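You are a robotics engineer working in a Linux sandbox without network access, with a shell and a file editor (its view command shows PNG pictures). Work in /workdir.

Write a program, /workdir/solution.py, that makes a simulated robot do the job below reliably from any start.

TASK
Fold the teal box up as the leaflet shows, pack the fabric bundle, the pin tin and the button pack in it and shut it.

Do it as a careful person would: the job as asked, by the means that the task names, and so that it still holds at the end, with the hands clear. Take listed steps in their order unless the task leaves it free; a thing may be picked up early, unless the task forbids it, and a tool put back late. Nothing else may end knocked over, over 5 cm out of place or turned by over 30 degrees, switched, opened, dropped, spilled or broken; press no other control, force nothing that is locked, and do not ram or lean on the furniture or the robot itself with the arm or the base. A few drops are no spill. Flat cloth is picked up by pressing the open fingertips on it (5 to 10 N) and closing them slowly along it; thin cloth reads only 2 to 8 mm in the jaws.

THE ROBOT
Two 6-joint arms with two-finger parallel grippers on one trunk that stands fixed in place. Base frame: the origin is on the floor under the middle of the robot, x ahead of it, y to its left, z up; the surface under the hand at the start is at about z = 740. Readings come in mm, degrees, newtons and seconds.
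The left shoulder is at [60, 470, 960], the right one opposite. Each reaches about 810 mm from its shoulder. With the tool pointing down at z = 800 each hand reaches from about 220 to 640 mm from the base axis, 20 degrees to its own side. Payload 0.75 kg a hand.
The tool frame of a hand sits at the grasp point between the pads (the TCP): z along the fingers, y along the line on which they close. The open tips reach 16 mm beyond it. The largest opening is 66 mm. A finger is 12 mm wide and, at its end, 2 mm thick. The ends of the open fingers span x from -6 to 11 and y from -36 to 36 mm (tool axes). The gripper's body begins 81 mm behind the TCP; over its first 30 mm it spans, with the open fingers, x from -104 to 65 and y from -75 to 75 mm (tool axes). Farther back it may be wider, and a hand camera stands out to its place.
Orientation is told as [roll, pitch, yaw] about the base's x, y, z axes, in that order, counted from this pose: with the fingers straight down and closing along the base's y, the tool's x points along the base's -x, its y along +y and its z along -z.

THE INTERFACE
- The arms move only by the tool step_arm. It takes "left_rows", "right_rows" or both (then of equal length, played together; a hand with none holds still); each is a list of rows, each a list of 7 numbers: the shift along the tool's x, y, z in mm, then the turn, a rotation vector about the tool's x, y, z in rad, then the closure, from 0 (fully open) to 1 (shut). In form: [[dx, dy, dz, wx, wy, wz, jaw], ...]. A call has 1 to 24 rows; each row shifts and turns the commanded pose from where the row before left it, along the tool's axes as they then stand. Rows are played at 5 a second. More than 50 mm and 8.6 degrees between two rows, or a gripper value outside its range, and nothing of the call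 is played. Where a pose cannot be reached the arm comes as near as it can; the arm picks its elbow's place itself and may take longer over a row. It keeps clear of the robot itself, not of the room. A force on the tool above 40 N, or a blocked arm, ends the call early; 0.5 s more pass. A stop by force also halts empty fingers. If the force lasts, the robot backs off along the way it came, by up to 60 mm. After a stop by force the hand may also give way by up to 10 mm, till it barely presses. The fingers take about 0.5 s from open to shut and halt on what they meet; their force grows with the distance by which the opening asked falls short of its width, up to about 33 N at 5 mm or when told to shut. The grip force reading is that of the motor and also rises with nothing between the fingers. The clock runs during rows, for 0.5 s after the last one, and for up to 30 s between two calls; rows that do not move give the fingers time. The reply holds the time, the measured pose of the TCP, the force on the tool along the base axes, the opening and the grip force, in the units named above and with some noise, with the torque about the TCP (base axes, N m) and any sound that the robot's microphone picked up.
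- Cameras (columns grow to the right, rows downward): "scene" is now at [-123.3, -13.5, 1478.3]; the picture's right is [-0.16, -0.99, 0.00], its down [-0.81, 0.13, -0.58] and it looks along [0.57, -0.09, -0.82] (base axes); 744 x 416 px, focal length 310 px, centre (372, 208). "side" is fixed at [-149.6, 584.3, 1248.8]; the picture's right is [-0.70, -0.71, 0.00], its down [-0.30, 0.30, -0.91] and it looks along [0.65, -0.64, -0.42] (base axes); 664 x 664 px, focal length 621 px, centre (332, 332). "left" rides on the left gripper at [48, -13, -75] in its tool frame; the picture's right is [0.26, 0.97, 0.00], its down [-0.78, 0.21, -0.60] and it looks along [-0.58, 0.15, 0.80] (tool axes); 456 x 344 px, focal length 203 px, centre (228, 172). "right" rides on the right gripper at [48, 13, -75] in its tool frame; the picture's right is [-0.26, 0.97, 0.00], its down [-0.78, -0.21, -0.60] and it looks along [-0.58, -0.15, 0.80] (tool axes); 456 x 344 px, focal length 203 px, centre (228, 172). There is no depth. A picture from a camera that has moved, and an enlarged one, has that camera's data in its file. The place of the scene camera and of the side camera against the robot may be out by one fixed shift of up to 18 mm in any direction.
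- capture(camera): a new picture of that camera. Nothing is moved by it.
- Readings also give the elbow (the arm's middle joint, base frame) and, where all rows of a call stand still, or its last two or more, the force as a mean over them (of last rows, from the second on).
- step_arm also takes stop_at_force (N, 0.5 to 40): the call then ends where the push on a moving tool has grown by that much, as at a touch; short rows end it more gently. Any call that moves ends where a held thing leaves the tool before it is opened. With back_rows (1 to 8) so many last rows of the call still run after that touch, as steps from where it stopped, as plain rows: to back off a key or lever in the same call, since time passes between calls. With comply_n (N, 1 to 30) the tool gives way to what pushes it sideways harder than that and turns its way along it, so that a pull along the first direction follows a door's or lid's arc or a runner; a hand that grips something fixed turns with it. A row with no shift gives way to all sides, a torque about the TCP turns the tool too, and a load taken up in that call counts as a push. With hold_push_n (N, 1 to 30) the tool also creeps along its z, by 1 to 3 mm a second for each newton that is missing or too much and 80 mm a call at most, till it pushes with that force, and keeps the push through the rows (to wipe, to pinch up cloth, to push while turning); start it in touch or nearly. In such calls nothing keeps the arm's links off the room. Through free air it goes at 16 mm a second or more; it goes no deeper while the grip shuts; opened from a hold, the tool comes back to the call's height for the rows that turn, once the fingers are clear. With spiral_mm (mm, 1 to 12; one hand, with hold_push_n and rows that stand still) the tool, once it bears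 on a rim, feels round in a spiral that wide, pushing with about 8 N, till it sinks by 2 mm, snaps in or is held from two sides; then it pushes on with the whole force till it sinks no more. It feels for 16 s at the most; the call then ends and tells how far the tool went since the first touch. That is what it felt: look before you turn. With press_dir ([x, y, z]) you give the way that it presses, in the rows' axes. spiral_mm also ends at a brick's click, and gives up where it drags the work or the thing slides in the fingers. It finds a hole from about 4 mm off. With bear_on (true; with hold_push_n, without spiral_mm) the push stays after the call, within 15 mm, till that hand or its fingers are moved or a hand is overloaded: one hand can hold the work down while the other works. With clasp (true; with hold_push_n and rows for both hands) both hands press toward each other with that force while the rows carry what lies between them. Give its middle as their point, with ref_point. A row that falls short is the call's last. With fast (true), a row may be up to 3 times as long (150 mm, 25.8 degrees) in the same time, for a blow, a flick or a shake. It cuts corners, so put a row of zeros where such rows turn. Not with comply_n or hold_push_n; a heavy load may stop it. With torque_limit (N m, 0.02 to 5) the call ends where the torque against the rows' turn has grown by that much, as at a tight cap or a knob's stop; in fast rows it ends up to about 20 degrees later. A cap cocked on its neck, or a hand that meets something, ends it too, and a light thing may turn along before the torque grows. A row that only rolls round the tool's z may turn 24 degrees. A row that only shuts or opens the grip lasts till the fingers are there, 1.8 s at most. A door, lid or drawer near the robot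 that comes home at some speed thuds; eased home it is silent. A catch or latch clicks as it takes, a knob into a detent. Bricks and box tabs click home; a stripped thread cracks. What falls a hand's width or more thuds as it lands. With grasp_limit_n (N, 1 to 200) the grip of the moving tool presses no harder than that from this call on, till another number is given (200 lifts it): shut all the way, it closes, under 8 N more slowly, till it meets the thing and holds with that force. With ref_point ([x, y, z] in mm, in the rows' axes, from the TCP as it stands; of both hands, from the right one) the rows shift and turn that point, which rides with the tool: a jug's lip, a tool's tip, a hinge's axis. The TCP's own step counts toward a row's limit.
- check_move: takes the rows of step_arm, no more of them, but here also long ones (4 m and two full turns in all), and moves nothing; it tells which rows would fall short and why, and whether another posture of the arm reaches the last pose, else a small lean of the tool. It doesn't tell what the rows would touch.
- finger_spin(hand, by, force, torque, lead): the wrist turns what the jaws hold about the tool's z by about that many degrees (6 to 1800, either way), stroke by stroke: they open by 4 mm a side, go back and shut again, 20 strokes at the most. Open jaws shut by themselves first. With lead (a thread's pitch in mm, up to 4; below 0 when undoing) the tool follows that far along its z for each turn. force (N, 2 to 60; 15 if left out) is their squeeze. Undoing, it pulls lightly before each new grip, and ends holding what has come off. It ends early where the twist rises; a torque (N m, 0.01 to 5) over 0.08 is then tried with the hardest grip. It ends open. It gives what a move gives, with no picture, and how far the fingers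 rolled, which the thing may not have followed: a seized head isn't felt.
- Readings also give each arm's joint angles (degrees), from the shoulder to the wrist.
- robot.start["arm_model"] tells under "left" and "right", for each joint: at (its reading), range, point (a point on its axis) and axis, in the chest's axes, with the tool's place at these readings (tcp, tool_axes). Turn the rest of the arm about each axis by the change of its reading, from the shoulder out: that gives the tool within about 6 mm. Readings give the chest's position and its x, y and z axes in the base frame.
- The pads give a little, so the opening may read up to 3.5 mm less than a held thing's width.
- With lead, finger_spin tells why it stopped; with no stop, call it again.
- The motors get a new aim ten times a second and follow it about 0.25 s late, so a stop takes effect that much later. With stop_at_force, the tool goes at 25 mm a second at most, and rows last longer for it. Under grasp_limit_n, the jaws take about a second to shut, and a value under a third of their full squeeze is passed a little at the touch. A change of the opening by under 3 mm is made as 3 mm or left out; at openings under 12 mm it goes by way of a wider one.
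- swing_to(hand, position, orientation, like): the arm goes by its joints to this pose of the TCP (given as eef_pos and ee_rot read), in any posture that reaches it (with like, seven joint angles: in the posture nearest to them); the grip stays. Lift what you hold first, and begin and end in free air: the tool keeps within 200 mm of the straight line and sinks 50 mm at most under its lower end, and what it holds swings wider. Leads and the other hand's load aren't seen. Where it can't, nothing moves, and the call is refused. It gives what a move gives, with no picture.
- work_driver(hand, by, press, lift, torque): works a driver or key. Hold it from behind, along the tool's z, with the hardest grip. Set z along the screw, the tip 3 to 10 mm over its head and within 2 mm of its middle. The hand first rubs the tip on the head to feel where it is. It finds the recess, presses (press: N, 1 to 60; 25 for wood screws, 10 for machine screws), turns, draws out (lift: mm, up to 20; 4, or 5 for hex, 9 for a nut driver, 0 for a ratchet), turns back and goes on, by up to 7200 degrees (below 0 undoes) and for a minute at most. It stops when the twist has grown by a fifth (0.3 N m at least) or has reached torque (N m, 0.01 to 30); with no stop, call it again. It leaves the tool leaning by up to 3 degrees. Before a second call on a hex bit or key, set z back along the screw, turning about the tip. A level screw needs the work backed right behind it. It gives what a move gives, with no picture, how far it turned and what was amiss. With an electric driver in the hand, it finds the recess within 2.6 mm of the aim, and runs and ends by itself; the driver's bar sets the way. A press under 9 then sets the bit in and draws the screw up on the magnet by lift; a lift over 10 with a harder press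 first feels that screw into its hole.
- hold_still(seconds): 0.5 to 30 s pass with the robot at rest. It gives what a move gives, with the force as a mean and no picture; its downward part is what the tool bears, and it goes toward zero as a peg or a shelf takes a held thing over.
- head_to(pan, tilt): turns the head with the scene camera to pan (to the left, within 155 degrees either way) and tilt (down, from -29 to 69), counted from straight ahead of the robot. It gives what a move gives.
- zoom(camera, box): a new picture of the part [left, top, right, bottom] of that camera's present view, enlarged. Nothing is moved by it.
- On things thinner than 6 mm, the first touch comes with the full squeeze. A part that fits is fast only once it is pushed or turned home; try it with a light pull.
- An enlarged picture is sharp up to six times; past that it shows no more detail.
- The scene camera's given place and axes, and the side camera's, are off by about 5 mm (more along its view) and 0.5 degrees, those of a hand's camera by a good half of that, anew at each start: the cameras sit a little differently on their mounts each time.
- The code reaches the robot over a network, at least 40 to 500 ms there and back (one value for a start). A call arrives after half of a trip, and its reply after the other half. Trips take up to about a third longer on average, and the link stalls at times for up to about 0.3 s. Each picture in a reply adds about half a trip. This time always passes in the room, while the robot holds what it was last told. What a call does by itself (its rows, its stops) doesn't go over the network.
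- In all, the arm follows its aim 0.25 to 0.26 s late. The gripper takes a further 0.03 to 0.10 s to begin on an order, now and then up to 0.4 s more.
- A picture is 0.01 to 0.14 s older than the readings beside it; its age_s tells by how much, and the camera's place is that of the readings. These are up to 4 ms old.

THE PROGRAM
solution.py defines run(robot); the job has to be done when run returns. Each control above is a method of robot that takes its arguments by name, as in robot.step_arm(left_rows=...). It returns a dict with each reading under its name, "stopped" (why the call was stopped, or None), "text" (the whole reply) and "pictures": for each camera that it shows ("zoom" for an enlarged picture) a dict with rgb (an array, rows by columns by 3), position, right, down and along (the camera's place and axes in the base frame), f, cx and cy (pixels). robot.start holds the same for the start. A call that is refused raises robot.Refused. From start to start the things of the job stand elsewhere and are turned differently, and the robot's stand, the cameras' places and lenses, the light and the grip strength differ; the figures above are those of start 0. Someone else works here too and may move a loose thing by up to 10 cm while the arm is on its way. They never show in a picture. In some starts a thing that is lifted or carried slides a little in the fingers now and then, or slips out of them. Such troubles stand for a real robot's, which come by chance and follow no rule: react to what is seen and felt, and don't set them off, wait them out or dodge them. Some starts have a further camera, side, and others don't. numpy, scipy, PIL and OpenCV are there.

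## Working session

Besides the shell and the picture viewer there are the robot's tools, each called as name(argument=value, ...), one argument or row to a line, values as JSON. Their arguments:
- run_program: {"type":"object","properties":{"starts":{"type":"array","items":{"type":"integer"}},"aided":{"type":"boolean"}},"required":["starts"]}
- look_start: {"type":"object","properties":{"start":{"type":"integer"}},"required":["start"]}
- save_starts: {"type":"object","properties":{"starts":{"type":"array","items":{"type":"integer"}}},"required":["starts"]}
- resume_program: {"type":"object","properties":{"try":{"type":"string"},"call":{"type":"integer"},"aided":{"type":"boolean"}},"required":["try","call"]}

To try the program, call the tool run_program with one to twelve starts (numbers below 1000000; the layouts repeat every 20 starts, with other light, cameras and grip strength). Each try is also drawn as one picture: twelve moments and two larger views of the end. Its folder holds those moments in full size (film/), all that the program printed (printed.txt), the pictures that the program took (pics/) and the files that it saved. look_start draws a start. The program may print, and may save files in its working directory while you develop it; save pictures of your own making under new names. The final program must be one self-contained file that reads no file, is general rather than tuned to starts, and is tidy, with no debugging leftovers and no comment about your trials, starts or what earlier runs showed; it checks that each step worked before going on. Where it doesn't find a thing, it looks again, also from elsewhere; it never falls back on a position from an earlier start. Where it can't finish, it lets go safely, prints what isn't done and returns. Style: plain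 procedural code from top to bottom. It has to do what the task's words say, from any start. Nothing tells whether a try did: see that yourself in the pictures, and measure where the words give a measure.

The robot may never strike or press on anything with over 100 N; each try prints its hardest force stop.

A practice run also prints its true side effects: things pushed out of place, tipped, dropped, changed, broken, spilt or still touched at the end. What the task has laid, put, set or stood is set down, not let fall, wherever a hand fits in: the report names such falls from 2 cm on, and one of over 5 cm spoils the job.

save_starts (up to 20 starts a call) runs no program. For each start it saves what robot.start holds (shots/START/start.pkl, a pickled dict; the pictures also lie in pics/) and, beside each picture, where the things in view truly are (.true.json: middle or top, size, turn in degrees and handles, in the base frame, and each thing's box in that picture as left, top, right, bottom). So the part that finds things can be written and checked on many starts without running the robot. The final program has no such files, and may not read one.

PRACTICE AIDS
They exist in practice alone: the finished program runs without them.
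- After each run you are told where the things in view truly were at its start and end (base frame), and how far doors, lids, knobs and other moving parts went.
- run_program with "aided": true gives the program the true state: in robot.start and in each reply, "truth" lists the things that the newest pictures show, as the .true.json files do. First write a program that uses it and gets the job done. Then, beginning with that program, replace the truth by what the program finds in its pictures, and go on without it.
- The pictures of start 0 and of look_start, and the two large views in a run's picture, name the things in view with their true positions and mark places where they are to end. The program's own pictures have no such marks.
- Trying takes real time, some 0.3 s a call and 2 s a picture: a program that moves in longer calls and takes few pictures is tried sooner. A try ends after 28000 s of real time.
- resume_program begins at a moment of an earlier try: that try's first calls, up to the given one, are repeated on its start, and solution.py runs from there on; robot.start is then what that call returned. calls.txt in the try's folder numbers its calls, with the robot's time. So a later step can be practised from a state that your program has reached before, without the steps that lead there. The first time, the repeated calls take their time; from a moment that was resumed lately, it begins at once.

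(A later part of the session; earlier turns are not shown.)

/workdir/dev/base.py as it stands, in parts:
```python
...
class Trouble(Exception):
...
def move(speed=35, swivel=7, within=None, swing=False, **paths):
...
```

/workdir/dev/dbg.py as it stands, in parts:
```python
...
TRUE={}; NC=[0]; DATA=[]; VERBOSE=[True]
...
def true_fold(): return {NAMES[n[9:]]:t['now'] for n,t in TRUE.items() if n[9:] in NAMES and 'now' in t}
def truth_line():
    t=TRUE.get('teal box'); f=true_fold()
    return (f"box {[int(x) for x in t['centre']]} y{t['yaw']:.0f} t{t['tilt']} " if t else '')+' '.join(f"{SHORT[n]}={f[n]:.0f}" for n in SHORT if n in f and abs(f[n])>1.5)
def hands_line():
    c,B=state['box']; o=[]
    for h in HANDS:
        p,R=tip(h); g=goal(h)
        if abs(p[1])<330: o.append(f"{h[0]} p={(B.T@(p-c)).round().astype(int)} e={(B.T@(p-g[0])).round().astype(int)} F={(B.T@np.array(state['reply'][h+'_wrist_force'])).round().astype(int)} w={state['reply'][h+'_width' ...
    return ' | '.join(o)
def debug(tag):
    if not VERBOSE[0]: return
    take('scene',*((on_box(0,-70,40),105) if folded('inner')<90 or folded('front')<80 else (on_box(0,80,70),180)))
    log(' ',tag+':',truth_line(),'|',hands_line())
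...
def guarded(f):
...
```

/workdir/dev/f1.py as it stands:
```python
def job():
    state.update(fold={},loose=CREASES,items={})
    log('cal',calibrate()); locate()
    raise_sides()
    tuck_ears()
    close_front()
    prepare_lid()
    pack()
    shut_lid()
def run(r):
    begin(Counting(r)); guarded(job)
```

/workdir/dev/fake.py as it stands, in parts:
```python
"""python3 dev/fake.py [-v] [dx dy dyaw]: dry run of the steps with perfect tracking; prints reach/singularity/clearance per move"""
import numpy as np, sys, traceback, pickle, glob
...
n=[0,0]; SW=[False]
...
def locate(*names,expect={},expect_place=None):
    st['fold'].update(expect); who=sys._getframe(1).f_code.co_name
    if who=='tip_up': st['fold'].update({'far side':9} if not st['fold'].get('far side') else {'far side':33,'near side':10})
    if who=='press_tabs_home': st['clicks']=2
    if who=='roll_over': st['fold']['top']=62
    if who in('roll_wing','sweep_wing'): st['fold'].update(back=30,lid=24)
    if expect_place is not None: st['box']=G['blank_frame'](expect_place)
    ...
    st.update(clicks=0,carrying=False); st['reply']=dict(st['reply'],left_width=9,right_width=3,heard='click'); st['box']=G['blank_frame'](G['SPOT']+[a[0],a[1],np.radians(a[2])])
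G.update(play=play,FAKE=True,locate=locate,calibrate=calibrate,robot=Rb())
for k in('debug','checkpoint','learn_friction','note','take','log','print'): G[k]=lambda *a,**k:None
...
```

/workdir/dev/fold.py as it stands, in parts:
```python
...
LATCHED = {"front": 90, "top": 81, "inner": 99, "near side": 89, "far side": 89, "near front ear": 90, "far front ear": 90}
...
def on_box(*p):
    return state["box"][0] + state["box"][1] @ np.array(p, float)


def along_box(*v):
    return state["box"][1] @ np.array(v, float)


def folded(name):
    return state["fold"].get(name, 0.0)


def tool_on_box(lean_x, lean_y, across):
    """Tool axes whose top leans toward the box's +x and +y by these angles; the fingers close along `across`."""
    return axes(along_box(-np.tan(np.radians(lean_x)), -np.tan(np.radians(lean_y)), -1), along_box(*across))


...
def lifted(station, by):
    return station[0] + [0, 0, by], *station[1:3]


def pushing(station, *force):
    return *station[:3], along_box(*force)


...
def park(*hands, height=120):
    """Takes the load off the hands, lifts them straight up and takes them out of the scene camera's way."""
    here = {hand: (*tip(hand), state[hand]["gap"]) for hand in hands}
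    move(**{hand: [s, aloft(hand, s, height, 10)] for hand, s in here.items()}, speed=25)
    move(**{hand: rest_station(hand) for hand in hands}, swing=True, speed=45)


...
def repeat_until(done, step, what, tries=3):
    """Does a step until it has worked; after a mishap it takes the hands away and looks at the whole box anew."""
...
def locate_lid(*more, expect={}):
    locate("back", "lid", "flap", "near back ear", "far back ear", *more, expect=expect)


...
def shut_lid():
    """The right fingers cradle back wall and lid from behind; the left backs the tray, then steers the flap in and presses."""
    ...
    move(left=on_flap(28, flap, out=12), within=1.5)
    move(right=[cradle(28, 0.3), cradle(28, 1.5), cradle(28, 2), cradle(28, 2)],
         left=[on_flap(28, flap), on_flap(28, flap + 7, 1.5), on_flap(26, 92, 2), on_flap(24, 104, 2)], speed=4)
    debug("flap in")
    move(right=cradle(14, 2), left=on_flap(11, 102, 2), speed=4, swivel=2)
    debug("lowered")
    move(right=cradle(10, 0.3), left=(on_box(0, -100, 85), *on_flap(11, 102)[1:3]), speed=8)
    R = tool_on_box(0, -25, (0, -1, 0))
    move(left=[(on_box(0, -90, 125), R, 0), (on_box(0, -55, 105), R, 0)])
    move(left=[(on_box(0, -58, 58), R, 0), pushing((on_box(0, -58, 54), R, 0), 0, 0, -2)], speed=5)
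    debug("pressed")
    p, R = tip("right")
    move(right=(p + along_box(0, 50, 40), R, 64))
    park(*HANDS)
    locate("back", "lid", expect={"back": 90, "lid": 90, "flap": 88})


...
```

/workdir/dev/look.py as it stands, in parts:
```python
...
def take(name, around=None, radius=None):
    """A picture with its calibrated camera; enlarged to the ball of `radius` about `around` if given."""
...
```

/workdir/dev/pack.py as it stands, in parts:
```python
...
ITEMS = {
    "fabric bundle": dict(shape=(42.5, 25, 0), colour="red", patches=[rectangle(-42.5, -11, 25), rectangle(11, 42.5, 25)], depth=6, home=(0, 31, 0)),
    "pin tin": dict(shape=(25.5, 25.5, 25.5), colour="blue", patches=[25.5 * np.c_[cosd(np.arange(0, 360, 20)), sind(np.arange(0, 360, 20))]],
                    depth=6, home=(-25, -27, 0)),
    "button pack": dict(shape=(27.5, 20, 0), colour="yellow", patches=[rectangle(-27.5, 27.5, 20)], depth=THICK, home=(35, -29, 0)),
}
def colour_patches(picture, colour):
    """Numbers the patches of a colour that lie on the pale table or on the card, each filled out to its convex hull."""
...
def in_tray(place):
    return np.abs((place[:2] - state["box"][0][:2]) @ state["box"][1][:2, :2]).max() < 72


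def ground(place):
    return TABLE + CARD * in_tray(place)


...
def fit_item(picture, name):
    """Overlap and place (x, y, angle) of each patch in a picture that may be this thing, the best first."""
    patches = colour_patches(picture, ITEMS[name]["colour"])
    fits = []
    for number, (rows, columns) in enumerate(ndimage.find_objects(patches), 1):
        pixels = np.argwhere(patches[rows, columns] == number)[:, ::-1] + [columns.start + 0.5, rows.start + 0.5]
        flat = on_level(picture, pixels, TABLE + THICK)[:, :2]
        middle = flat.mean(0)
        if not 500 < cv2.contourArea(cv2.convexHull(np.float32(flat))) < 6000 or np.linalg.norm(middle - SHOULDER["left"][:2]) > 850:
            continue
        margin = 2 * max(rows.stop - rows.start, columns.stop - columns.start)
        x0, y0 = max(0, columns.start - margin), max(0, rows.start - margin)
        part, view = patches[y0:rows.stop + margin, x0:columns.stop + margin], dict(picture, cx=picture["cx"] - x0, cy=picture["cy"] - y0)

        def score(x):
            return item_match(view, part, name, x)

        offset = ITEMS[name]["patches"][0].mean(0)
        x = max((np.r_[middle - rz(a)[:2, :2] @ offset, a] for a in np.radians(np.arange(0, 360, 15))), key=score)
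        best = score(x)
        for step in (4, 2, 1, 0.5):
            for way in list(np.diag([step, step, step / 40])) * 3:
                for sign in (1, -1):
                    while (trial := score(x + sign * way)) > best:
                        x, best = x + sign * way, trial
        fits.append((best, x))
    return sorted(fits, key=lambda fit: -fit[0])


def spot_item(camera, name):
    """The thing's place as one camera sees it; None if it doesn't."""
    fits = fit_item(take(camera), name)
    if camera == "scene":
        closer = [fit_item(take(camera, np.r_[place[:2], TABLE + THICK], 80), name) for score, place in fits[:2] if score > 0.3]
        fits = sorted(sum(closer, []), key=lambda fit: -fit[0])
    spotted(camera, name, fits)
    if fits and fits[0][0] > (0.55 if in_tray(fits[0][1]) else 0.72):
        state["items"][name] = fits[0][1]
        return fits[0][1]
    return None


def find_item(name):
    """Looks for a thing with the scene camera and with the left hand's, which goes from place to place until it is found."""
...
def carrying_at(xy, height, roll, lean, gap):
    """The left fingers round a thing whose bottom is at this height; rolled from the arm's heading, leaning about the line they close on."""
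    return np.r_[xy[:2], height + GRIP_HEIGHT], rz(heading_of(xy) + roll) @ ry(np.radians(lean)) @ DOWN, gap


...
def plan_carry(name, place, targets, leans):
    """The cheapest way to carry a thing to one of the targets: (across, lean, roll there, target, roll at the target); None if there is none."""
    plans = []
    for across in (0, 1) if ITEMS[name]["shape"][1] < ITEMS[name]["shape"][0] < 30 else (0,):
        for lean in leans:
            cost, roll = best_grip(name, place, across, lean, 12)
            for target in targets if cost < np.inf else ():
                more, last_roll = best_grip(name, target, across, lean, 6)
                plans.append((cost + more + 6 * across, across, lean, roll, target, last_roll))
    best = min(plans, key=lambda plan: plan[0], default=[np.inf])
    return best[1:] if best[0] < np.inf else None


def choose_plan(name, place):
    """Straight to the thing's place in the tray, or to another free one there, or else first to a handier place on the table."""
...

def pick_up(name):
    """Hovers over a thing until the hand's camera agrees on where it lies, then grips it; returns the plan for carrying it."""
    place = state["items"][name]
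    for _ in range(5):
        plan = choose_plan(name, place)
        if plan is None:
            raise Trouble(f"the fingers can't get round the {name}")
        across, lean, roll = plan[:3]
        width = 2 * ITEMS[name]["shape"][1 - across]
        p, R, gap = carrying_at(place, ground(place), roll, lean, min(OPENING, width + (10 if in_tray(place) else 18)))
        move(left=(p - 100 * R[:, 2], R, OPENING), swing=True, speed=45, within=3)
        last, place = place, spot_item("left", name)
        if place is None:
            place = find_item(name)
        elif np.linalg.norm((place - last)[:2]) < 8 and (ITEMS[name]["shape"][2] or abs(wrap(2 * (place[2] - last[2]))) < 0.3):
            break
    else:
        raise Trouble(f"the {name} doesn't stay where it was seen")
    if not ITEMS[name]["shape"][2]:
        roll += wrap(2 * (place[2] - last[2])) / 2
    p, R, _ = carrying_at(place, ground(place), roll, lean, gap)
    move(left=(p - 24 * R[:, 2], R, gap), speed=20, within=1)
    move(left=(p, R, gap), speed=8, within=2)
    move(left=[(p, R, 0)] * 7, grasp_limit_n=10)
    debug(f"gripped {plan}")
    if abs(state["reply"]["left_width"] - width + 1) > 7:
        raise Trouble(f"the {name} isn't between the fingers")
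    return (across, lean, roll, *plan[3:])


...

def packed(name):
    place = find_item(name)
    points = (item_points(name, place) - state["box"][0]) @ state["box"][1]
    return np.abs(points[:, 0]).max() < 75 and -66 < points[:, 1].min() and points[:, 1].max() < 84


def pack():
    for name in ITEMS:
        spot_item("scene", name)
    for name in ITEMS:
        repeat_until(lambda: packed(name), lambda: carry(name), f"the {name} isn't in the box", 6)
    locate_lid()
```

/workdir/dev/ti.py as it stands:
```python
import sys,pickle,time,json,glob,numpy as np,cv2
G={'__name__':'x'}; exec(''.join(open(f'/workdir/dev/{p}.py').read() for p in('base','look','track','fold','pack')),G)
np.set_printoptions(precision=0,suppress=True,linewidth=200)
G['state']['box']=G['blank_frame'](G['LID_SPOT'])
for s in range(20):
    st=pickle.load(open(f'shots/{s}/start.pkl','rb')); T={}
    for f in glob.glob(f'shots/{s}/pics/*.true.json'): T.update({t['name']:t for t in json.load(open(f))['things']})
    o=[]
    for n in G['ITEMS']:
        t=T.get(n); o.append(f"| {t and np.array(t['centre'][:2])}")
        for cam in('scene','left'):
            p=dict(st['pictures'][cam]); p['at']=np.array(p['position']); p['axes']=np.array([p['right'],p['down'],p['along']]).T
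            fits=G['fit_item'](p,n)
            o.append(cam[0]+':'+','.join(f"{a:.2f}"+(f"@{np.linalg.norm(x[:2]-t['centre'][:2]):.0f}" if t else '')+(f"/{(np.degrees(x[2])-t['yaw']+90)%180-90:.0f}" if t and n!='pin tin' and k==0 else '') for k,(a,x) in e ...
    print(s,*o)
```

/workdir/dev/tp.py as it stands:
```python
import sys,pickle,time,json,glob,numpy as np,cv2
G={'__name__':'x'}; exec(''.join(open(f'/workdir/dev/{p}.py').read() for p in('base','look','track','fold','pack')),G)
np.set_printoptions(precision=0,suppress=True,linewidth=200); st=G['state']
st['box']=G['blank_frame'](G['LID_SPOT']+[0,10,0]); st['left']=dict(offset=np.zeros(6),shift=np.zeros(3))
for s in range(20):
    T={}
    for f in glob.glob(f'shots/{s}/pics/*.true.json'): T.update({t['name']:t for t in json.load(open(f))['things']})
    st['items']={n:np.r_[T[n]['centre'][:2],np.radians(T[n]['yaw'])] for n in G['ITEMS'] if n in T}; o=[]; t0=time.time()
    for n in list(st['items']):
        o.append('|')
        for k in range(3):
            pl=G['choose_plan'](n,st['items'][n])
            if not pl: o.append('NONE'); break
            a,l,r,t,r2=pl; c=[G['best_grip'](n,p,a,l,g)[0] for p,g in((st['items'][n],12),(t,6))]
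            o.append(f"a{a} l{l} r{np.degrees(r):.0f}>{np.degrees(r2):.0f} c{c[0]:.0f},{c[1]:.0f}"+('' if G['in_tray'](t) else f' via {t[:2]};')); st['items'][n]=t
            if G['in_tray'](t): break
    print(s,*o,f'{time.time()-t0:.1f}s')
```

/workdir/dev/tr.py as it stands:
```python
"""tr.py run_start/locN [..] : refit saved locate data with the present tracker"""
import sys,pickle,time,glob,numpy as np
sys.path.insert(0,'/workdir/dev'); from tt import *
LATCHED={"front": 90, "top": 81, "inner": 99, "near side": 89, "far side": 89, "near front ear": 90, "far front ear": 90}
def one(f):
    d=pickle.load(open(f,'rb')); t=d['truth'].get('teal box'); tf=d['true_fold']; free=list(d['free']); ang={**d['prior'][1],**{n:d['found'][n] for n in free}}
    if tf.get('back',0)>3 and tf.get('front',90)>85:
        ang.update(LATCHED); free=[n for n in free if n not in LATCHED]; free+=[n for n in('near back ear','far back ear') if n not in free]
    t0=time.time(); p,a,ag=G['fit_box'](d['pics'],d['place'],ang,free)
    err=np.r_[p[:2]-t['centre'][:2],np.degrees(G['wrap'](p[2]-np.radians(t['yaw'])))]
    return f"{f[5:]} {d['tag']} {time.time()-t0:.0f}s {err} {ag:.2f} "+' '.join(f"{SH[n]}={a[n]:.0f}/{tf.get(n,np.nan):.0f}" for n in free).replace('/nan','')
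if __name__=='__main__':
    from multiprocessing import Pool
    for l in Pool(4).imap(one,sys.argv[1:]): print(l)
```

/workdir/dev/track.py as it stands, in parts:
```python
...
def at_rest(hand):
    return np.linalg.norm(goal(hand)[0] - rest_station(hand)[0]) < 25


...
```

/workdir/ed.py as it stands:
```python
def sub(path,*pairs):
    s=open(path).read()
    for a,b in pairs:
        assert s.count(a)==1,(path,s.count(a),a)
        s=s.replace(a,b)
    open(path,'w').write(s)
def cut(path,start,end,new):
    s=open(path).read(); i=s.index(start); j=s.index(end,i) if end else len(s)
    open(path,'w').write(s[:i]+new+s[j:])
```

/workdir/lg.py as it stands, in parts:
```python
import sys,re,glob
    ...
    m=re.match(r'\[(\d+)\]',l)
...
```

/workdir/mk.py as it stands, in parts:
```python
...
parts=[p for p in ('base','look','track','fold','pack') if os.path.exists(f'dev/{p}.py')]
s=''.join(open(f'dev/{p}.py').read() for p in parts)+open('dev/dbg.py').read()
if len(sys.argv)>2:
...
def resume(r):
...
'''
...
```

```bash
cd /workdir && cat > /tmp/p3.py <<'EOF'
from ed import sub,cut
sub('dev/pack.py',
("""    patches = colour_patches(picture, ITEMS[name]["colour"])
""","""    patches = np.pad(colour_patches(picture, ITEMS[name]["colour"]), 100)
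    picture = dict(picture, cx=picture["cx"] + 100, cy=picture["cy"] + 100)
"""),
("""or np.linalg.norm(middle - SHOULDER["left"][:2]) > 850:""","""or np.linalg.norm(middle - state["box"][0][:2]) > 580:"""),
("if score > 0.3]","if score > 0.25]"),
("plans.append((cost + more + 6 * across, across,","plans.append((cost + more + 6 * across + 5 * state[\"tried\"].count((name, across, lean)), across,"),
)
cut('dev/pack.py','def pick_up','def packed','''def hover(name):
    """Brings the open fingers over a thing; returns the plan for carrying it."""
    place = state["items"][name]
    plan = choose_plan(name, place)
    if plan is None:
        raise Trouble(f"the fingers can't get round the {name}")
    p, R, gap = carrying_at(place, ground(place), plan[2], plan[1], OPENING)
    move(left=(p - 100 * R[:, 2], R, gap), swing=True, speed=45, within=3)
    return plan


def pick_up(name):
    """Follows a thing until the hand's camera agrees on where it lies, then grips it; returns the plan for carrying it."""
    for _ in range(5):
        last = state["items"][name]
        hover(name)
        locate_lid()
        place = spot_item("left", name)
        if place is None:
            find_item(name)
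        elif np.linalg.norm((place - last)[:2]) < 12:
            break
    else:
        raise Trouble(f"the {name} doesn't stay where it was seen")
    plan = across, lean, roll, _, _ = hover(name)
    state["tried"].append((name, across, lean))
    width = 2 * ITEMS[name]["shape"][1 - across]
    p, R, gap = carrying_at(place, ground(place), roll, lean, min(OPENING, width + (10 if in_tray(place) else 18)))
    move(left=(p - 24 * R[:, 2], R, gap), speed=20, within=1)
    move(left=(p, R, gap), speed=8, within=2)
    move(left=[(p, R, 0)] * 7, grasp_limit_n=10)
    debug(f"gripped a{across} l{lean} r{np.degrees(roll):.0f}")
    if abs(state["reply"]["left_width"] - width + 1) > 7:
        raise Trouble(f"the {name} isn't between the fingers")
    return plan


def set_down(station):
    move(left=lifted(station, 24), speed=10, within=1)
    move(left=[station, pushing(station, 0, 0, -2)], speed=6)
    state["carrying"] = False
    debug("set")
    (p, R), gap = tip("left"), state["reply"]["left_width"] + 8
    move(left=[(p, R, 0)] + [(p, R, gap)] * 2, grasp_limit_n=200)
    move(left=(p + [0, 0, 30], R, gap), speed=8)
    park("left")


def carry(name):
    """Takes a thing over the table and the tray's wall to its place; if it can't get there, it puts the thing back."""
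    _, lean, roll, target, last_roll = pick_up(name)
    place, way = state["items"][name], []
    for share in np.linspace(0, 1, 13):
        at = place + share * (target - place)
        near_box = np.linalg.norm(at[:2] - state["box"][0][:2]) < 185
        way.append(carrying_at(at, TABLE + (66 if near_box else 28), roll + share * (last_roll - roll), lean, 0))
    state["carrying"] = True
    try:
        move(left=way, speed=22, swivel=6, within=1.5)
    except Trouble:
        if state["reply"]["left_width"] > 25:
            reached = np.argmin([np.linalg.norm(p - tip("left")[0]) for p, _, _ in way])
            move(left=way[reached::-1], speed=22, swivel=6)
            set_down(carrying_at(place, ground(place), roll, lean, 0))
        raise
    set_down(carrying_at(target, ground(target), last_roll, lean, 0))


''')
sub('dev/f1.py',("items={})","items={},tried=[])"))
sub('dev/tp.py',("st['left']=dict(","st['tried']=[]; st['left']=dict("))
sub('dev/dbg.py',("    take('scene',*((on_box(0,-70,40),105)","    take('scene',*((tip('left')[0],180) if state.get('tried') and not at_rest('left') and at_rest('right') else (on_box(0,-70,40),105)"),
("def truth_line():\n    t=TRUE.get('teal box'); f=true_fold()\n    return (","def truth_line():\n    t=TRUE.get('teal box'); f=true_fold()\n    if state.get('tried') and not at_rest('left') and at_rest('right'): return str([(n[:3],[int(x) for x in TRUE[n]['centre']],TRUE[n]['tilt']) for n in ITEMS if n in TRUE])+f\" tip {tip('left')[0].round()}\"\n    return ("),
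("if abs(p[1])<330:","if not at_rest(h):"))
sub('dev/fold.py',("""    move(left=[(on_box(0, -90, 125), R, 0), (on_box(0, -55, 105), R, 0)])
    move(left=[(on_box(0, -58, 58), R, 0), pushing((on_box(0, -58, 54), R, 0), 0, 0, -2)], speed=5)
    debug("pressed")
    p, R = tip("right")
    move(right=(p + along_box(0, 50, 40), R, 64))
    park(*HANDS)
    locate("back", "lid", expect={"back": 90, "lid": 90, "flap": 88})
""","""    move(left=(on_box(0, -90, 125), R, 0))
    press_lid()


def press_lid():
    R = tool_on_box(0, -25, (0, -1, 0))
    move(left=(on_box(0, -55, 105), R, 0), swing=at_rest("left"))
    move(left=[(on_box(0, -58, 58), R, 0), pushing((on_box(0, -58, 54), R, 0), 0, 0, -2)], speed=5)
    debug("pressed")
    if not at_rest("right"):
        p, R = tip("right")
        move(right=(p + along_box(0, 50, 40), R, 64))
    park(*[hand for hand in HANDS if not at_rest(hand)])
    locate("back", "lid", expect={"back": 90, "lid": 90, "flap": 88})


def close_box():
    repeat_until(lambda: folded("back") > 80 and folded("lid") > 70, shut_lid, "the lid doesn't go in")
    repeat_until(lambda: folded("back") + folded("lid") > 177, press_lid, "the lid isn't quite shut")
"""))
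sub('dev/f1.py',("    shut_lid()","    close_box()"))
sub('dev/fake.py',("G.update(play=play,","G.update(pack=lambda:None,play=play,"))
EOF
python3 /tmp/p3.py && python3 mk.py dev/f1.py && python3 dev/fake.py | cut -c1-220; python3 dev/ti.py | cut -c1-170 | sed -n '3p;7p;10,13p;15p;19p'
cat > dev/g6.py <<'EOF'
def job():
    state.update(loose=[n for n in CREASES if n not in LATCHED],items={},tried=[]); state['fold'].update(LATCHED)
    pack(); close_box()
def run(r):
    resume(r); guarded(job)
EOF
python3 mk.py dev/g6.py 054_start13 534; cat runs/054_start13/calls.txt | sed -n 532,537p | cut -c1-150
```

```text
! repeat_until:990 tip_up:1029 n16 apart72 | r q4>42 reach502 plat14 dq2 body93 box999 q=[ 64  36  96 -10  42 146] | l q4>50 reach568 plat161 dq0 body42 box999 q=[ -40   61   53  -29   50 -128]
! tip_up:1030 park:945 n11 apart90 | l q4>50 reach574 plat161 dq3 body42 box999 q=[ -40   51   50  -25   62 -135] | r q4>42 reach463 plat14 dq3 body93 box999 q=[ 64  25  92  -8  58 143]
! press_lid:1446 park:946 n13 apart157 | l q4>48 reach458 plat148 dq7 body188 box74 q=[-13  -5 112   0  73  67] | r q4>50 reach451 plat148 dq8 body186 box1 q=[  1  -7 114   0  73 -79]
calls, seconds [200, 530.9999999999997]
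2 | [353. 280.] s:0.72@25/3 l:0.87@2/2 | [455. 275.] s:0.91@28 l:0.89@4 | [601. 262.] s:0.79@32/-5 l:0.79@7/-2
6 | [332. 257.] s:0.63@20/2 l:0.71@27/9 | [535. 265.] s:0.65@17 l:0.75@55 | [460. 231.] s:0.76@15/-6 l:0.83@38/14
9 | [379. 308.] s:0.64@19/-6 l:0.90@8/-1 | [261. 245.] s:0.86@12 l: | [676. 257.] s:0.61@19/83 l:0.75@12/-8,0.33@237
10 | [372. 343.] s:0.70@14/5 l:0.87@12/-3 | [413. 245.] s:0.91@14 l:0.94@16 | [573. 306.] s:0.82@21/1 l:0.83@20/-9
11 | [235. 382.] s:0.53@21/-13 l: | [441. 397.] s:0.81@11 l:0.91@19 | [334. 428.] s:0.76@15/-7 l:0.96@20/2
12 | [342. 267.] s:0.65@3/7 l:0.90@12/4 | [607. 272.] s:0.33@8 l:0.82@9 | [503. 304.] s:0.69@2/17,0.42@263 l:0.87@8/4,0.18@234
14 | [299. 333.] s:0.58@5/5 l:0.88@32/4 | [445. 225.] s:0.80@5 l:0.85@41 | [551. 261.] s:0.71@5/16 l:0.80@47/11
18 | [307. 315.] s:0.61@8/2 l:0.74@5/-3 | [412. 303.] s:0.82@5 l:0.90@8 | [636. 315.] s:0.66@6/24 l:0.75@28/4
runs/054_start13/ck534.pkl
532 1196.5 s zoom
533 1197.0 s zoom
534 1197.5 s zoom
535 1203.5 s step_arm
536 1204.9 s step_arm
537 1206.3 s step_arm
```

```bash
cd /workdir && python3 mk.py dev/f1.py
```

```text
(no output)
```

run_program(
  starts=[7,4,2,11,9],
  aided=true,
)

```text
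start 7: the program ran to its end; ended at 1092 s after 603 calls; force stops 0; side effects: none; picture: runs/056_start7/film.png
truly, at the start (base frame, mm): teal box middle [336.0, -103.0, 741.0], turned -126.0 degrees; fabric bundle middle [247.0, 299.0, 749.0], turned 159.0 degrees; teal box inside top [337.0, -104.0, 743.0], turned -126.0 degrees; pin tin middle [349.0, 299.0, 749.0], turned 171.0 degrees; button pack middle [464.0, 263.0, 749.0], turned 75.0 degrees; teal box front wall middle [245.0, -37.0, 741.0], turned to -0.0 degrees (shut 90.0, open 0.0); teal box left front ear middle [308.0, 50.0, 741.0], turned to -0.0 degrees (shut 90.0, open 0.0); teal box wall top middle [222.0, -20.0, 741.0], turned to -0.0 degrees (shut 90.0, open 0.0); teal box inner wall middle [199.0, -3.0, 741.0], turned to -0.0 degrees (shut 90.0, open 0.0); teal box left side middle [399.0, -17.0, 741.0], turned to -0.0 degrees (shut 90.0, open 0.0); teal box right front ear middle [182.0, -123.0, 741.0], turned to -0.0 degrees (shut 90.0, open 0.0); teal box right side middle [272.0, -190.0, 741.0], turned to -0.0 degrees (shut 90.0, open 0.0); teal box back wall middle [426.0, -169.0, 741.0], turned to -0.0 degrees (shut 90.0, open 0.0); teal box left back ear middle [489.0, -83.0, 741.0], turned to 0.0 degrees (shut 90.0, open 0.0); thread cone middle [595.0, 615.0, 771.0], turned -90.0 degrees; teal box right back ear middle [362.0, -255.0, 741.0], turned to 0.0 degrees (shut 90.0, open 0.0)
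truly, at the end (base frame, mm): teal box middle [402.0, 15.0, 741.0], turned -178.0 degrees; fabric bundle middle [403.0, -14.0, 752.0], turned 3.0 degrees; teal box inside top [403.0, 14.0, 743.0], turned -178.0 degrees; pin tin middle [427.0, 45.0, 752.0], turned 127.0 degrees; button pack middle [363.0, 43.0, 752.0], turned -177.0 degrees; folded yellow t-shirt middle [318.0, -653.0, 771.0], turned -89.0 degrees; folded yellow t-shirt middle [316.0, -650.0, 750.0], turned -91.0 degrees; teal box wall top middle [399.0, 99.0, 793.0], turned to 79.9 degrees (shut 90.0, open 0.0); teal box front wall middle [399.0, 102.0, 767.0], turned to 89.5 degrees (shut 90.0, open 0.0); teal box right front ear middle [347.0, 96.0, 767.0], turned to 89.6 degrees (shut 90.0, open 0.0); teal box inner wall middle [399.0, 95.0, 769.0], turned to 99.2 degrees (shut 90.0, open 0.0); teal box lid flap middle [399.0, 90.0, 773.0], turned to 87.7 degrees (shut 90.0, open 0.0); teal box left front ear middle [452.0, 101.0, 767.0], turned to 89.6 degrees (shut 90.0, open 0.0); thread cone middle [595.0, 615.0, 771.0], turned -90.0 degrees; teal box lid middle [403.0, 8.0, 793.0], turned to 91.9 degrees (shut 90.0, open 0.0); yellow t-shirt middle [715.0, 239.0, 768.0], its own corners (two of the hem, then the upper outer ends) [[652.0, 257.0, 742.0], [681.0, 170.0, 742.0], [711.0, 143.0, 741.0], [671.0, 321.0, 741.0]], the middle of its top edge [815.0, 218.0, 742.0], 20% lying open
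truly, parts that move: teal box front wall turns from 90 (shut) to 0 (open) degrees: -0 at the start, -0 to 90.6 on the way, 89.5 at the end; teal box left front ear turns from 90 (shut) to 0 (open) degrees: -0 at the start, -3 to 142.2 on the way, 89.6 at the end; teal box wall top turns from 90 (shut) to 0 (open) degrees: -0 at the start, -0.1 to 96.2 on the way, 79.9 at the end; teal box inner wall turns from 90 (shut) to 0 (open) degrees: -0 at the start, -0 to 109.7 on the way, 99.2 at the end; teal box left side turns from 90 (shut) to 0 (open) degrees: -0 at the start, -0 to 136 on the way, 89.3 at the end; teal box right front ear turns from 90 (shut) to 0 (open) degrees: -0 at the start, -24.5 to 144.9 on the way, 89.6 at the end; teal box right side turns from 90 (shut) to 0 (open) degrees: -0 at the start, -0 to 145 on the way, 89.3 at the end; teal box back wall turns from 90 (shut) to 0 (open) degrees: -0 at the start, -2.1 to 90.5 on the way, 86.9 at the end
end 603 box [402, 15, 741] y-178 t0 RFE=90 LFE=90 FW=90 WT=80 IW=99 L=92 LF=88

start 4: the program ran to its end; ended at 1250 s after 616 calls; force stops 0; side effects: none; picture: runs/056_start4/film.png
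truly, at the start (base frame, mm): teal box middle [463.0, -91.0, 741.0], turned -167.0 degrees; fabric bundle middle [265.0, 226.0, 749.0], turned -151.0 degrees; teal box inside top [463.0, -93.0, 743.0], turned -167.0 degrees; pin tin middle [370.0, 362.0, 749.0], turned -96.0 degrees; button pack middle [470.0, 261.0, 749.0], turned -87.0 degrees; teal box inner wall middle [424.0, 74.0, 741.0], turned to -0.0 degrees (shut 90.0, open 0.0); teal box wall top middle [431.0, 46.0, 741.0], turned to -0.0 degrees (shut 90.0, open 0.0); teal box right front ear middle [333.0, -6.0, 741.0], turned to -0.0 degrees (shut 90.0, open 0.0); teal box front wall middle [437.0, 18.0, 741.0], turned to -0.0 degrees (shut 90.0, open 0.0); teal box right side middle [359.0, -116.0, 741.0], turned to -0.0 degrees (shut 90.0, open 0.0); teal box left front ear middle [541.0, 43.0, 741.0], turned to -0.0 degrees (shut 90.0, open 0.0); teal box right back ear middle [384.0, -225.0, 741.0], turned to 0.0 degrees (shut 90.0, open 0.0); yellow t-shirt middle [765.0, 239.0, 768.0], its own corners (two of the hem, then the upper outer ends) [[702.0, 257.0, 742.0], [731.0, 170.0, 742.0], [761.0, 143.0, 741.0], [721.0, 321.0, 741.0]], the middle of its top edge [865.0, 218.0, 742.0], 20% lying open; teal box back wall middle [489.0, -201.0, 741.0], turned to -0.0 degrees (shut 90.0, open 0.0); teal box left side middle [567.0, -67.0, 741.0], turned to -0.0 degrees (shut 90.0, open 0.0); teal box right lid wing middle [420.0, -330.0, 741.0], turned to 0.0 degrees (shut 90.0, open 0.0)
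truly, at the end (base frame, mm): teal box middle [403.0, 13.0, 741.0], turned -179.0 degrees; fabric bundle middle [404.0, -20.0, 752.0], turned 2.0 degrees; teal box inside top [403.0, 11.0, 743.0], turned -179.0 degrees; pin tin middle [427.0, 44.0, 752.0], turned 179.0 degrees; button pack middle [364.0, 42.0, 752.0], turned 0.0 degrees; folded yellow t-shirt middle [368.0, -653.0, 771.0], turned -89.0 degrees; folded yellow t-shirt middle [366.0, -650.0, 750.0], turned -91.0 degrees; teal box wall top middle [401.0, 96.0, 793.0], turned to 81.6 degrees (shut 90.0, open 0.0); teal box front wall middle [401.0, 99.0, 767.0], turned to 89.5 degrees (shut 90.0, open 0.0); teal box right front ear middle [349.0, 95.0, 768.0], turned to 89.6 degrees (shut 90.0, open 0.0); teal box inner wall middle [401.0, 92.0, 768.0], turned to 97.6 degrees (shut 90.0, open 0.0); teal box left front ear middle [454.0, 97.0, 768.0], turned to 89.6 degrees (shut 90.0, open 0.0); teal box lid middle [404.0, -99.0, 862.0], turned to 45.7 degrees (shut 90.0, open 0.0); teal box lid flap middle [404.0, -70.0, 948.0], turned to 68.8 degrees (shut 90.0, open 0.0); teal box right lid wing middle [326.0, -80.0, 863.0], turned to 86.0 degrees (shut 90.0, open 0.0); thread cone middle [645.0, 615.0, 771.0], turned -90.0 degrees
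truly, parts that move: teal box inner wall turns from 90 (shut) to 0 (open) degrees: -0 at the start, -0 to 109.2 on the way, 97.6 at the end; teal box wall top turns from 90 (shut) to 0 (open) degrees: -0 at the start, -0.1 to 95.9 on the way, 81.6 at the end; teal box right front ear turns from 90 (shut) to 0 (open) degrees: -0 at the start, -12.2 to 143.9 on the way, 89.6 at the end; teal box front wall turns from 90 (shut) to 0 (open) degrees: -0 at the start, -0 to 90.7 on the way, 89.5 at the end; teal box right side turns from 90 (shut) to 0 (open) degrees: -0 at the start, -0.4 to 140.5 on the way, 88.7 at the end; teal box left front ear turns from 90 (shut) to 0 (open) degrees: -0 at the start, -5 to 143.4 on the way, 89.6 at the end; teal box right back ear turns from 90 (shut) to 0 (open) degrees: 0 at the start, -12.2 to 142 on the way, 89.3 at the end; teal box back wall turns from 90 (shut) to 0 (open) degrees: -0 at the start, -2 to 90.5 on the way, 63.8 at the end
FAILED 615 Trouble("the box doesn't look as it should") ['job:1815', 'close_box:1451', 'locate:880']
end 616 box [403, 13, 741] y-179 t0 RFE=90 LFE=90 FW=90 WT=82 IW=98 L=46 LF=69 RW=86

start 2: the program ran to its end; ended at 1225 s after 599 calls; force stops 1, the hardest at 44 N; side effects: none; picture: runs/056_start2/film.png
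truly, at the start (base frame, mm): teal box middle [459.0, -90.0, 741.0], turned -150.0 degrees; fabric bundle middle [353.0, 280.0, 749.0], turned 127.0 degrees; teal box inside top [459.0, -91.0, 743.0], turned -150.0 degrees; pin tin middle [455.0, 275.0, 749.0], turned -37.0 degrees; button pack middle [601.0, 262.0, 749.0], turned -54.0 degrees; teal box right front ear middle [310.0, -46.0, 741.0], turned to -0.0 degrees (shut 90.0, open 0.0); teal box front wall middle [403.0, 8.0, 741.0], turned to -0.0 degrees (shut 90.0, open 0.0); teal box wall top middle [388.0, 33.0, 741.0], turned to -0.0 degrees (shut 90.0, open 0.0); teal box right side middle [366.0, -143.0, 741.0], turned to -0.0 degrees (shut 90.0, open 0.0); teal box inner wall middle [374.0, 57.0, 741.0], turned to -0.0 degrees (shut 90.0, open 0.0); teal box left front ear middle [495.0, 61.0, 741.0], turned to -0.0 degrees (shut 90.0, open 0.0); teal box left side middle [552.0, -36.0, 741.0], turned to -0.0 degrees (shut 90.0, open 0.0); teal box right back ear middle [422.0, -240.0, 741.0], turned to 0.0 degrees (shut 90.0, open 0.0); teal box back wall middle [515.0, -187.0, 741.0], turned to -0.0 degrees (shut 90.0, open 0.0); teal box left back ear middle [607.0, -133.0, 741.0], turned to 0.0 degrees (shut 90.0, open 0.0); teal box right lid wing middle [486.0, -331.0, 741.0], turned to 0.0 degrees (shut 90.0, open 0.0)
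truly, at the end (base frame, mm): teal box middle [418.0, 15.0, 741.0], turned -177.0 degrees; fabric bundle middle [418.0, -35.0, 752.0], turned 179.0 degrees; teal box inside top [418.0, 13.0, 743.0], turned -177.0 degrees; pin tin middle [449.0, 17.0, 752.0], turned -114.0 degrees; button pack middle [383.0, 31.0, 752.0], turned 4.0 degrees; folded yellow t-shirt middle [468.0, -653.0, 771.0], turned -89.0 degrees; folded yellow t-shirt middle [466.0, -650.0, 750.0], turned -91.0 degrees; teal box wall top middle [414.0, 98.0, 793.0], turned to 84.0 degrees (shut 90.0, open 0.0); teal box front wall middle [414.0, 102.0, 767.0], turned to 89.5 degrees (shut 90.0, open 0.0); teal box right front ear middle [361.0, 96.0, 768.0], turned to 89.6 degrees (shut 90.0, open 0.0); teal box inner wall middle [414.0, 94.0, 768.0], turned to 95.1 degrees (shut 90.0, open 0.0); teal box left front ear middle [467.0, 100.0, 768.0], turned to 89.6 degrees (shut 90.0, open 0.0); teal box lid middle [422.0, -82.0, 861.0], turned to 52.3 degrees (shut 90.0, open 0.0); teal box right lid wing middle [344.0, -66.0, 859.0], turned to 88.6 degrees (shut 90.0, open 0.0); teal box lid flap middle [420.0, -43.0, 948.0], turned to 52.0 degrees (shut 90.0, open 0.0); teal box back wall middle [422.0, -87.0, 762.0], turned to 52.2 degrees (shut 90.0, open 0.0)
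truly, parts that move: teal box right front ear turns from 90 (shut) to 0 (open) degrees: -0 at the start, -13.1 to 143.6 on the way, 89.6 at the end; teal box front wall turns from 90 (shut) to 0 (open) degrees: -0 at the start, -0 to 90.8 on the way, 89.5 at the end; teal box wall top turns from 90 (shut) to 0 (open) degrees: -0 at the start, -0.2 to 96.1 on the way, 84 at the end; teal box right side turns from 90 (shut) to 0 (open) degrees: -0 at the start, -0 to 140.9 on the way, 89 at the end; teal box inner wall turns from 90 (shut) to 0 (open) degrees: -0 at the start, -0 to 108 on the way, 95.1 at the end; teal box left front ear turns from 90 (shut) to 0 (open) degrees: -0 at the start, -6.9 to 145.8 on the way, 89.6 at the end; teal box left side turns from 90 (shut) to 0 (open) degrees: -0 at the start, -0 to 137.9 on the way, 89 at the end; teal box right back ear turns from 90 (shut) to 0 (open) degrees: 0 at the start, -13.1 to 144.1 on the way, 86.6 at the end
FAILED 598 Trouble("the lid doesn't go in") ['job:1815', 'close_box:1451']
end 599 box [418, 15, 741] y-177 t0 RFE=90 LFE=90 FW=90 WT=84 IW=95 BW=52 L=52 LF=52 RW=89

start 11: the program ran to its end; ended at 830 s after 449 calls; force stops 0; side effects: none; picture: runs/056_start11/film.png
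truly, at the start (base frame, mm): teal box middle [427.0, -24.0, 741.0], turned -169.0 degrees; fabric bundle middle [235.0, 382.0, 749.0], turned 132.0 degrees; teal box inside top [428.0, -25.0, 743.0], turned -169.0 degrees; pin tin middle [441.0, 397.0, 749.0], turned -34.0 degrees; button pack middle [334.0, 428.0, 749.0], turned -90.0 degrees; teal box right front ear middle [301.0, 67.0, 741.0], turned to -0.0 degrees (shut 90.0, open 0.0); teal box right side middle [322.0, -44.0, 741.0], turned to -0.0 degrees (shut 90.0, open 0.0); teal box front wall middle [406.0, 87.0, 741.0], turned to -0.0 degrees (shut 90.0, open 0.0); teal box wall top middle [401.0, 115.0, 741.0], turned to -0.0 degrees (shut 90.0, open 0.0); teal box inner wall middle [395.0, 143.0, 741.0], turned to -0.0 degrees (shut 90.0, open 0.0); teal box right back ear middle [343.0, -154.0, 741.0], turned to 0.0 degrees (shut 90.0, open 0.0); teal box back wall middle [449.0, -134.0, 741.0], turned to -0.0 degrees (shut 90.0, open 0.0); teal box left front ear middle [511.0, 107.0, 741.0], turned to -0.0 degrees (shut 90.0, open 0.0); teal box left side middle [533.0, -3.0, 741.0], turned to -0.0 degrees (shut 90.0, open 0.0); teal box right lid wing middle [374.0, -260.0, 741.0], turned to 0.0 degrees (shut 90.0, open 0.0); teal box left back ear middle [554.0, -113.0, 741.0], turned to 0.0 degrees (shut 90.0, open 0.0)
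truly, at the end (base frame, mm): teal box middle [400.0, 19.0, 741.0], turned -178.0 degrees; fabric bundle middle [235.0, 382.0, 749.0], turned 132.0 degrees; teal box inside top [401.0, 17.0, 743.0], turned -178.0 degrees; pin tin middle [441.0, 397.0, 749.0], turned -34.0 degrees; button pack middle [334.0, 428.0, 749.0], turned -90.0 degrees; folded yellow t-shirt middle [368.0, -603.0, 771.0], turned -89.0 degrees; teal box lid flap middle [407.0, -245.0, 877.0], turned to 67.1 degrees (shut 90.0, open 0.0); folded yellow t-shirt middle [366.0, -600.0, 750.0], turned -91.0 degrees; teal box right lid wing middle [328.0, -174.0, 831.0], turned to 88.3 degrees (shut 90.0, open 0.0); teal box lid middle [406.0, -180.0, 813.0], turned to -0.5 degrees (shut 90.0, open 0.0); thread cone middle [645.0, 665.0, 771.0], turned -90.0 degrees; teal box left lid wing middle [484.0, -170.0, 831.0], turned to 84.5 degrees (shut 90.0, open 0.0); teal box back wall middle [403.0, -89.0, 755.0], turned to 32.7 degrees (shut 90.0, open 0.0); teal box right back ear middle [349.0, -69.0, 768.0], turned to 83.6 degrees (shut 90.0, open 0.0)
truly, parts that move: teal box right front ear turns from 90 (shut) to 0 (open) degrees: -0 at the start, -16.3 to 143.1 on the way, 89.6 at the end; teal box right side turns from 90 (shut) to 0 (open) degrees: -0 at the start, -0 to 142 on the way, 88.7 at the end; teal box front wall turns from 90 (shut) to 0 (open) degrees: -0 at the start, -0 to 90.7 on the way, 89.5 at the end; teal box wall top turns from 90 (shut) to 0 (open) degrees: -0 at the start, -0.1 to 96.3 on the way, 79.8 at the end; teal box inner wall turns from 90 (shut) to 0 (open) degrees: -0 at the start, -0 to 108.9 on the way, 99.3 at the end; teal box right back ear turns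 from 90 (shut) to 0 (open) degrees: 0 at the start, -16.3 to 143.5 on the way, 83.6 at the end; teal box back wall turns from 90 (shut) to 0 (open) degrees: -0 at the start, -2.1 to 90.5 on the way, 32.7 at the end; teal box left front ear turns from 90 (shut) to 0 (open) degrees: -0 at the start, -4.8 to 142.6 on the way, 89.6 at the end
FAILED 448 Trouble("the fabric bundle isn't to be seen") ['pack:1747', 'packed:1738', 'find_item:1572']
end 449 box [400, 19, 741] y-178 t0 RBE=84 BW=33 LF=67 RW=88 LW=84

start 9: the program ran to its end; ended at 1182 s after 659 calls; force stops 0; side effects: none; picture: runs/056_start9/film.png
truly, at the start (base frame, mm): teal box middle [395.0, -74.0, 741.0], turned -144.0 degrees; fabric bundle middle [379.0, 308.0, 749.0], turned 80.0 degrees; teal box inside top [396.0, -75.0, 743.0], turned -144.0 degrees; pin tin middle [261.0, 245.0, 749.0], turned 22.0 degrees; button pack middle [676.0, 257.0, 749.0], turned 98.0 degrees; teal box front wall middle [330.0, 17.0, 741.0], turned to -0.0 degrees (shut 90.0, open 0.0); teal box right side middle [308.0, -136.0, 741.0], turned to -0.0 degrees (shut 90.0, open 0.0); teal box wall top middle [313.0, 41.0, 741.0], turned to -0.0 degrees (shut 90.0, open 0.0); teal box right front ear middle [243.0, -45.0, 741.0], turned to -0.0 degrees (shut 90.0, open 0.0); teal box left front ear middle [416.0, 80.0, 741.0], turned to -0.0 degrees (shut 90.0, open 0.0); teal box inner wall middle [296.0, 64.0, 741.0], turned to -0.0 degrees (shut 90.0, open 0.0); teal box left side middle [482.0, -11.0, 741.0], turned to -0.0 degrees (shut 90.0, open 0.0); teal box back wall middle [461.0, -165.0, 741.0], turned to -0.0 degrees (shut 90.0, open 0.0); teal box right back ear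 middle [374.0, -227.0, 741.0], turned to 0.0 degrees (shut 90.0, open 0.0); teal box left back ear middle [548.0, -102.0, 741.0], turned to 0.0 degrees (shut 90.0, open 0.0); teal box lid middle [524.0, -252.0, 741.0], turned to 0.0 degrees (shut 90.0, open 0.0)
truly, at the end (base frame, mm): teal box middle [409.0, 7.0, 741.0], turned -179.0 degrees; fabric bundle middle [410.0, -24.0, 752.0], turned -178.0 degrees; teal box inside top [409.0, 6.0, 743.0], turned -179.0 degrees; pin tin middle [436.0, 36.0, 752.0], turned -52.0 degrees; button pack middle [374.0, 37.0, 752.0], turned -180.0 degrees; folded yellow t-shirt middle [418.0, -703.0, 771.0], turned -89.0 degrees; folded yellow t-shirt middle [416.0, -700.0, 750.0], turned -91.0 degrees; teal box wall top middle [407.0, 91.0, 793.0], turned to 79.9 degrees (shut 90.0, open 0.0); teal box front wall middle [407.0, 94.0, 767.0], turned to 89.5 degrees (shut 90.0, open 0.0); teal box right front ear middle [354.0, 89.0, 768.0], turned to 89.6 degrees (shut 90.0, open 0.0); teal box inner wall middle [407.0, 87.0, 769.0], turned to 99.1 degrees (shut 90.0, open 0.0); teal box lid middle [412.0, -107.0, 862.0], turned to 44.3 degrees (shut 90.0, open 0.0); teal box left front ear middle [460.0, 92.0, 768.0], turned to 89.6 degrees (shut 90.0, open 0.0); teal box lid flap middle [411.0, -81.0, 950.0], turned to 67.8 degrees (shut 90.0, open 0.0); teal box right lid wing middle [334.0, -89.0, 864.0], turned to 88.6 degrees (shut 90.0, open 0.0); teal box left lid wing middle [490.0, -85.0, 864.0], turned to 85.4 degrees (shut 90.0, open 0.0)
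truly, parts that move: teal box front wall turns from 90 (shut) to 0 (open) degrees: -0 at the start, -0 to 91.2 on the way, 89.5 at the end; teal box right side turns from 90 (shut) to 0 (open) degrees: -0 at the start, -0 to 142.8 on the way, 88.7 at the end; teal box wall top turns from 90 (shut) to 0 (open) degrees: -0 at the start, -0.1 to 96.6 on the way, 79.9 at the end; teal box right front ear turns from 90 (shut) to 0 (open) degrees: -0 at the start, -18.4 to 144.3 on the way, 89.6 at the end; teal box left front ear turns from 90 (shut) to 0 (open) degrees: -0 at the start, -4.1 to 140.8 on the way, 89.6 at the end; teal box inner wall turns from 90 (shut) to 0 (open) degrees: -0 at the start, -0 to 109.6 on the way, 99.1 at the end; teal box left side turns from 90 (shut) to 0 (open) degrees: -0 at the start, -0 to 136.6 on the way, 88.7 at the end; teal box back wall turns from 90 (shut) to 0 (open) degrees: -0 at the start, -2.1 to 90.5 on the way, 63.3 at the end
FAILED 658 Trouble("the box doesn't look as it should") ['job:1815', 'close_box:1451', 'locate:880']
end 659 box [409, 7, 741] y-179 t0 RFE=90 LFE=90 FW=90 WT=80 IW=99 L=44 LF=68 RW=89 LW=85
```

```bash
cd /workdir; cat > lf.sh <<'EOF'
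#!/bin/bash
# lf.sh run start pattern : log from first line matching the pattern
python3 lg.py $1 $2 0 | awk -v p="$3" '$0~p{f=1} f' | sed -E 's/ (FW=(89|90)|WT=(79|8[0-9])|IW=(9[0-9]|100)|RBE=[0-9/]+|LBE=[0-9/]+|RS=(89|88)|LS=(89|88))\b//g; s/ t0//g' | head -${4:-60}
EOF
chmod +x lf.sh; ./lf.sh 056 7 prepare_lid; echo; ./lf.sh 056 4 cradled; echo; ./lf.sh 056 9 cradled; echo;  ./lf.sh 056 11 prepare_lid
```

```text
[581] cradled: box [396, 29, 741] y-178 BW=90 L=58 LF=67 LW=90 | l p=[0 -91 45] e=[0 0 1] F=[0 -1 -6] w=0.0 | r p=[-3 64 59] e=[-3 -1 2] F=[0 3 -5] w=63.4
[586] flap in: box [395, 33, 741] y-178 BW=90 L=56 LF=111 LW=90 | l p=[2 -64 96] e=[2 5 2] F=[5 -7 4] w=0.0 | r p=[-1 58 63] e=[-1 -7 6] F=[1 3 -5] w=63.7
[588] lowered: box [394, 34, 741] y-178 BW=90 L=69 LF=111 LW=90 | l p=[3 -71 58] e=[3 5 -1] F=[-3 1 3] w=0.0 | r p=[0 54 57] e=[0 -8 6] F=[9 9 5] w=63.7
[593] pressed: box [406, 25, 742] y-178 t1 BW=86 L=83 LF=103 LW=89 | l p=[-8 -69 50] e=[-8 -11 -4] F=[0 -12 8] w=0.0 | r p=[-11 63 52] e=[-11 3 2] F=[-2 5 6] w=64.8
[599] press_lid: at [402 12] y181 err [-0.7 -1.5 -0.4] ag 0.86 BW=53 L=41/46 ; LF=69
[602] press_lid: at [402 10] y180 err [-0.8 -2.5 -0.7] ag 0.85 BW=49 L=47/46 LF=70/69 RW=88/86 LW=94 ;
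[605] press_lid: at [403 10] y181 err [-0.1 -2.5 -0.3] ag 0.84 BW=48 L=48/46 LF=67/69 RW=90/86 LW=91 ;
[606] MISHAP the box doesn't look as it should: box [403, 13, 741] y-179 L=46 LF=69 RW=86 |
[609] repeat_until: at [402 12] y181 err [-0.6 -1. -0.2] ag 0.87 BW=48 L=48/46 LF=69/69 RW=88/86 LW=91 ;
[612] repeat_until: at [407 12] y91 err [3.6 -1. -89.7] ag 0.61 BW=92 L=31/46 LF=100/69 RW=92/86 LW=-5 ;
[615] repeat_until: at [407 4] y91 err [3.6 -9. -89.5] ag 0.61 BW=89 L=27/46 LF=109/69 RW=82/86 LW=43 ;
[615] FAILED Trouble("the box doesn't look as it should")
[616] failed: box [403, 13, 741] y-179 L=46 LF=69 RW=86 |

[623] cradled: box [400, 23, 741] y-179 BW=90 L=59 LF=65 LW=87 | l p=[0 -91 44] e=[0 -1 0] F=[-7 4 -6] w=0.0 | r p=[-3 64 59] e=[-3 -1 1] F=[1 5 -4] w=63.5
[629] flap in: box [399, 25, 741] y-178 BW=90 L=58 LF=113 LW=87 | l p=[5 -66 96] e=[5 4 1] F=[7 -8 4] w=0.0 | r p=[-2 58 61] e=[-2 -7 4] F=[-6 -1 -4] w=63.8
[631] lowered: box [398, 27, 741] y-178 BW=90 L=68 LF=110 LW=87 | l p=[6 -71 59] e=[6 5 1] F=[-2 0 5] w=0.0 | r p=[0 53 59] e=[0 -8 7] F=[9 10 5] w=63.8
[636] pressed: box [410, 19, 742] y-179 BW=86 L=82 LF=102 LW=87 | l p=[-5 -71 49] e=[-5 -13 -5] F=[-2 -7 7] w=0.0 | r p=[-10 62 56] e=[-10 2 7] F=[-1 6 5] w=64.4
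[642] press_lid: at [410 6] y181 err [1.5 -0.5 0.4] ag 0.87 BW=52 L=41/44 ; LF=68
[645] press_lid: at [411 7] y181 err [1.8 0. 0.1] ag 0.87 BW=49 L=44/44 LF=71/68 RW=92/89 LW=88/85 ;
[648] press_lid: at [411 7] y181 err [1.8 0. 0.1] ag 0.87 BW=49 L=44/44 LF=71/68 RW=92/89 LW=88/85 ;
[649] MISHAP the box doesn't look as it should: box [409, 7, 741] y-179 L=44 LF=68 RW=89 LW=85 |
[652] repeat_until: at [411 4] y181 err [1.8 -2.5 0. ] ag 0.88 BW=51 L=44/44 LF=67/68 RW=91/89 LW=87/85 ;
[655] repeat_until: at [415 6] y91 err [6.2 -0.5 -90.3] ag 0.61 BW=92 L=27/44 LF=105/68 RW=84/89 LW=-5/85 ;
[658] repeat_until: at [398 -6] y75 err [-11. -13.5 -105.8] ag 0.74 BW=101 L=-5/44 LF=137/68 RW=81/89 LW=17/85 ;
[658] FAILED Trouble("the box doesn't look as it should")
[659] failed: box [409, 7, 741] y-179 L=44 LF=68 RW=89 LW=85 |
```

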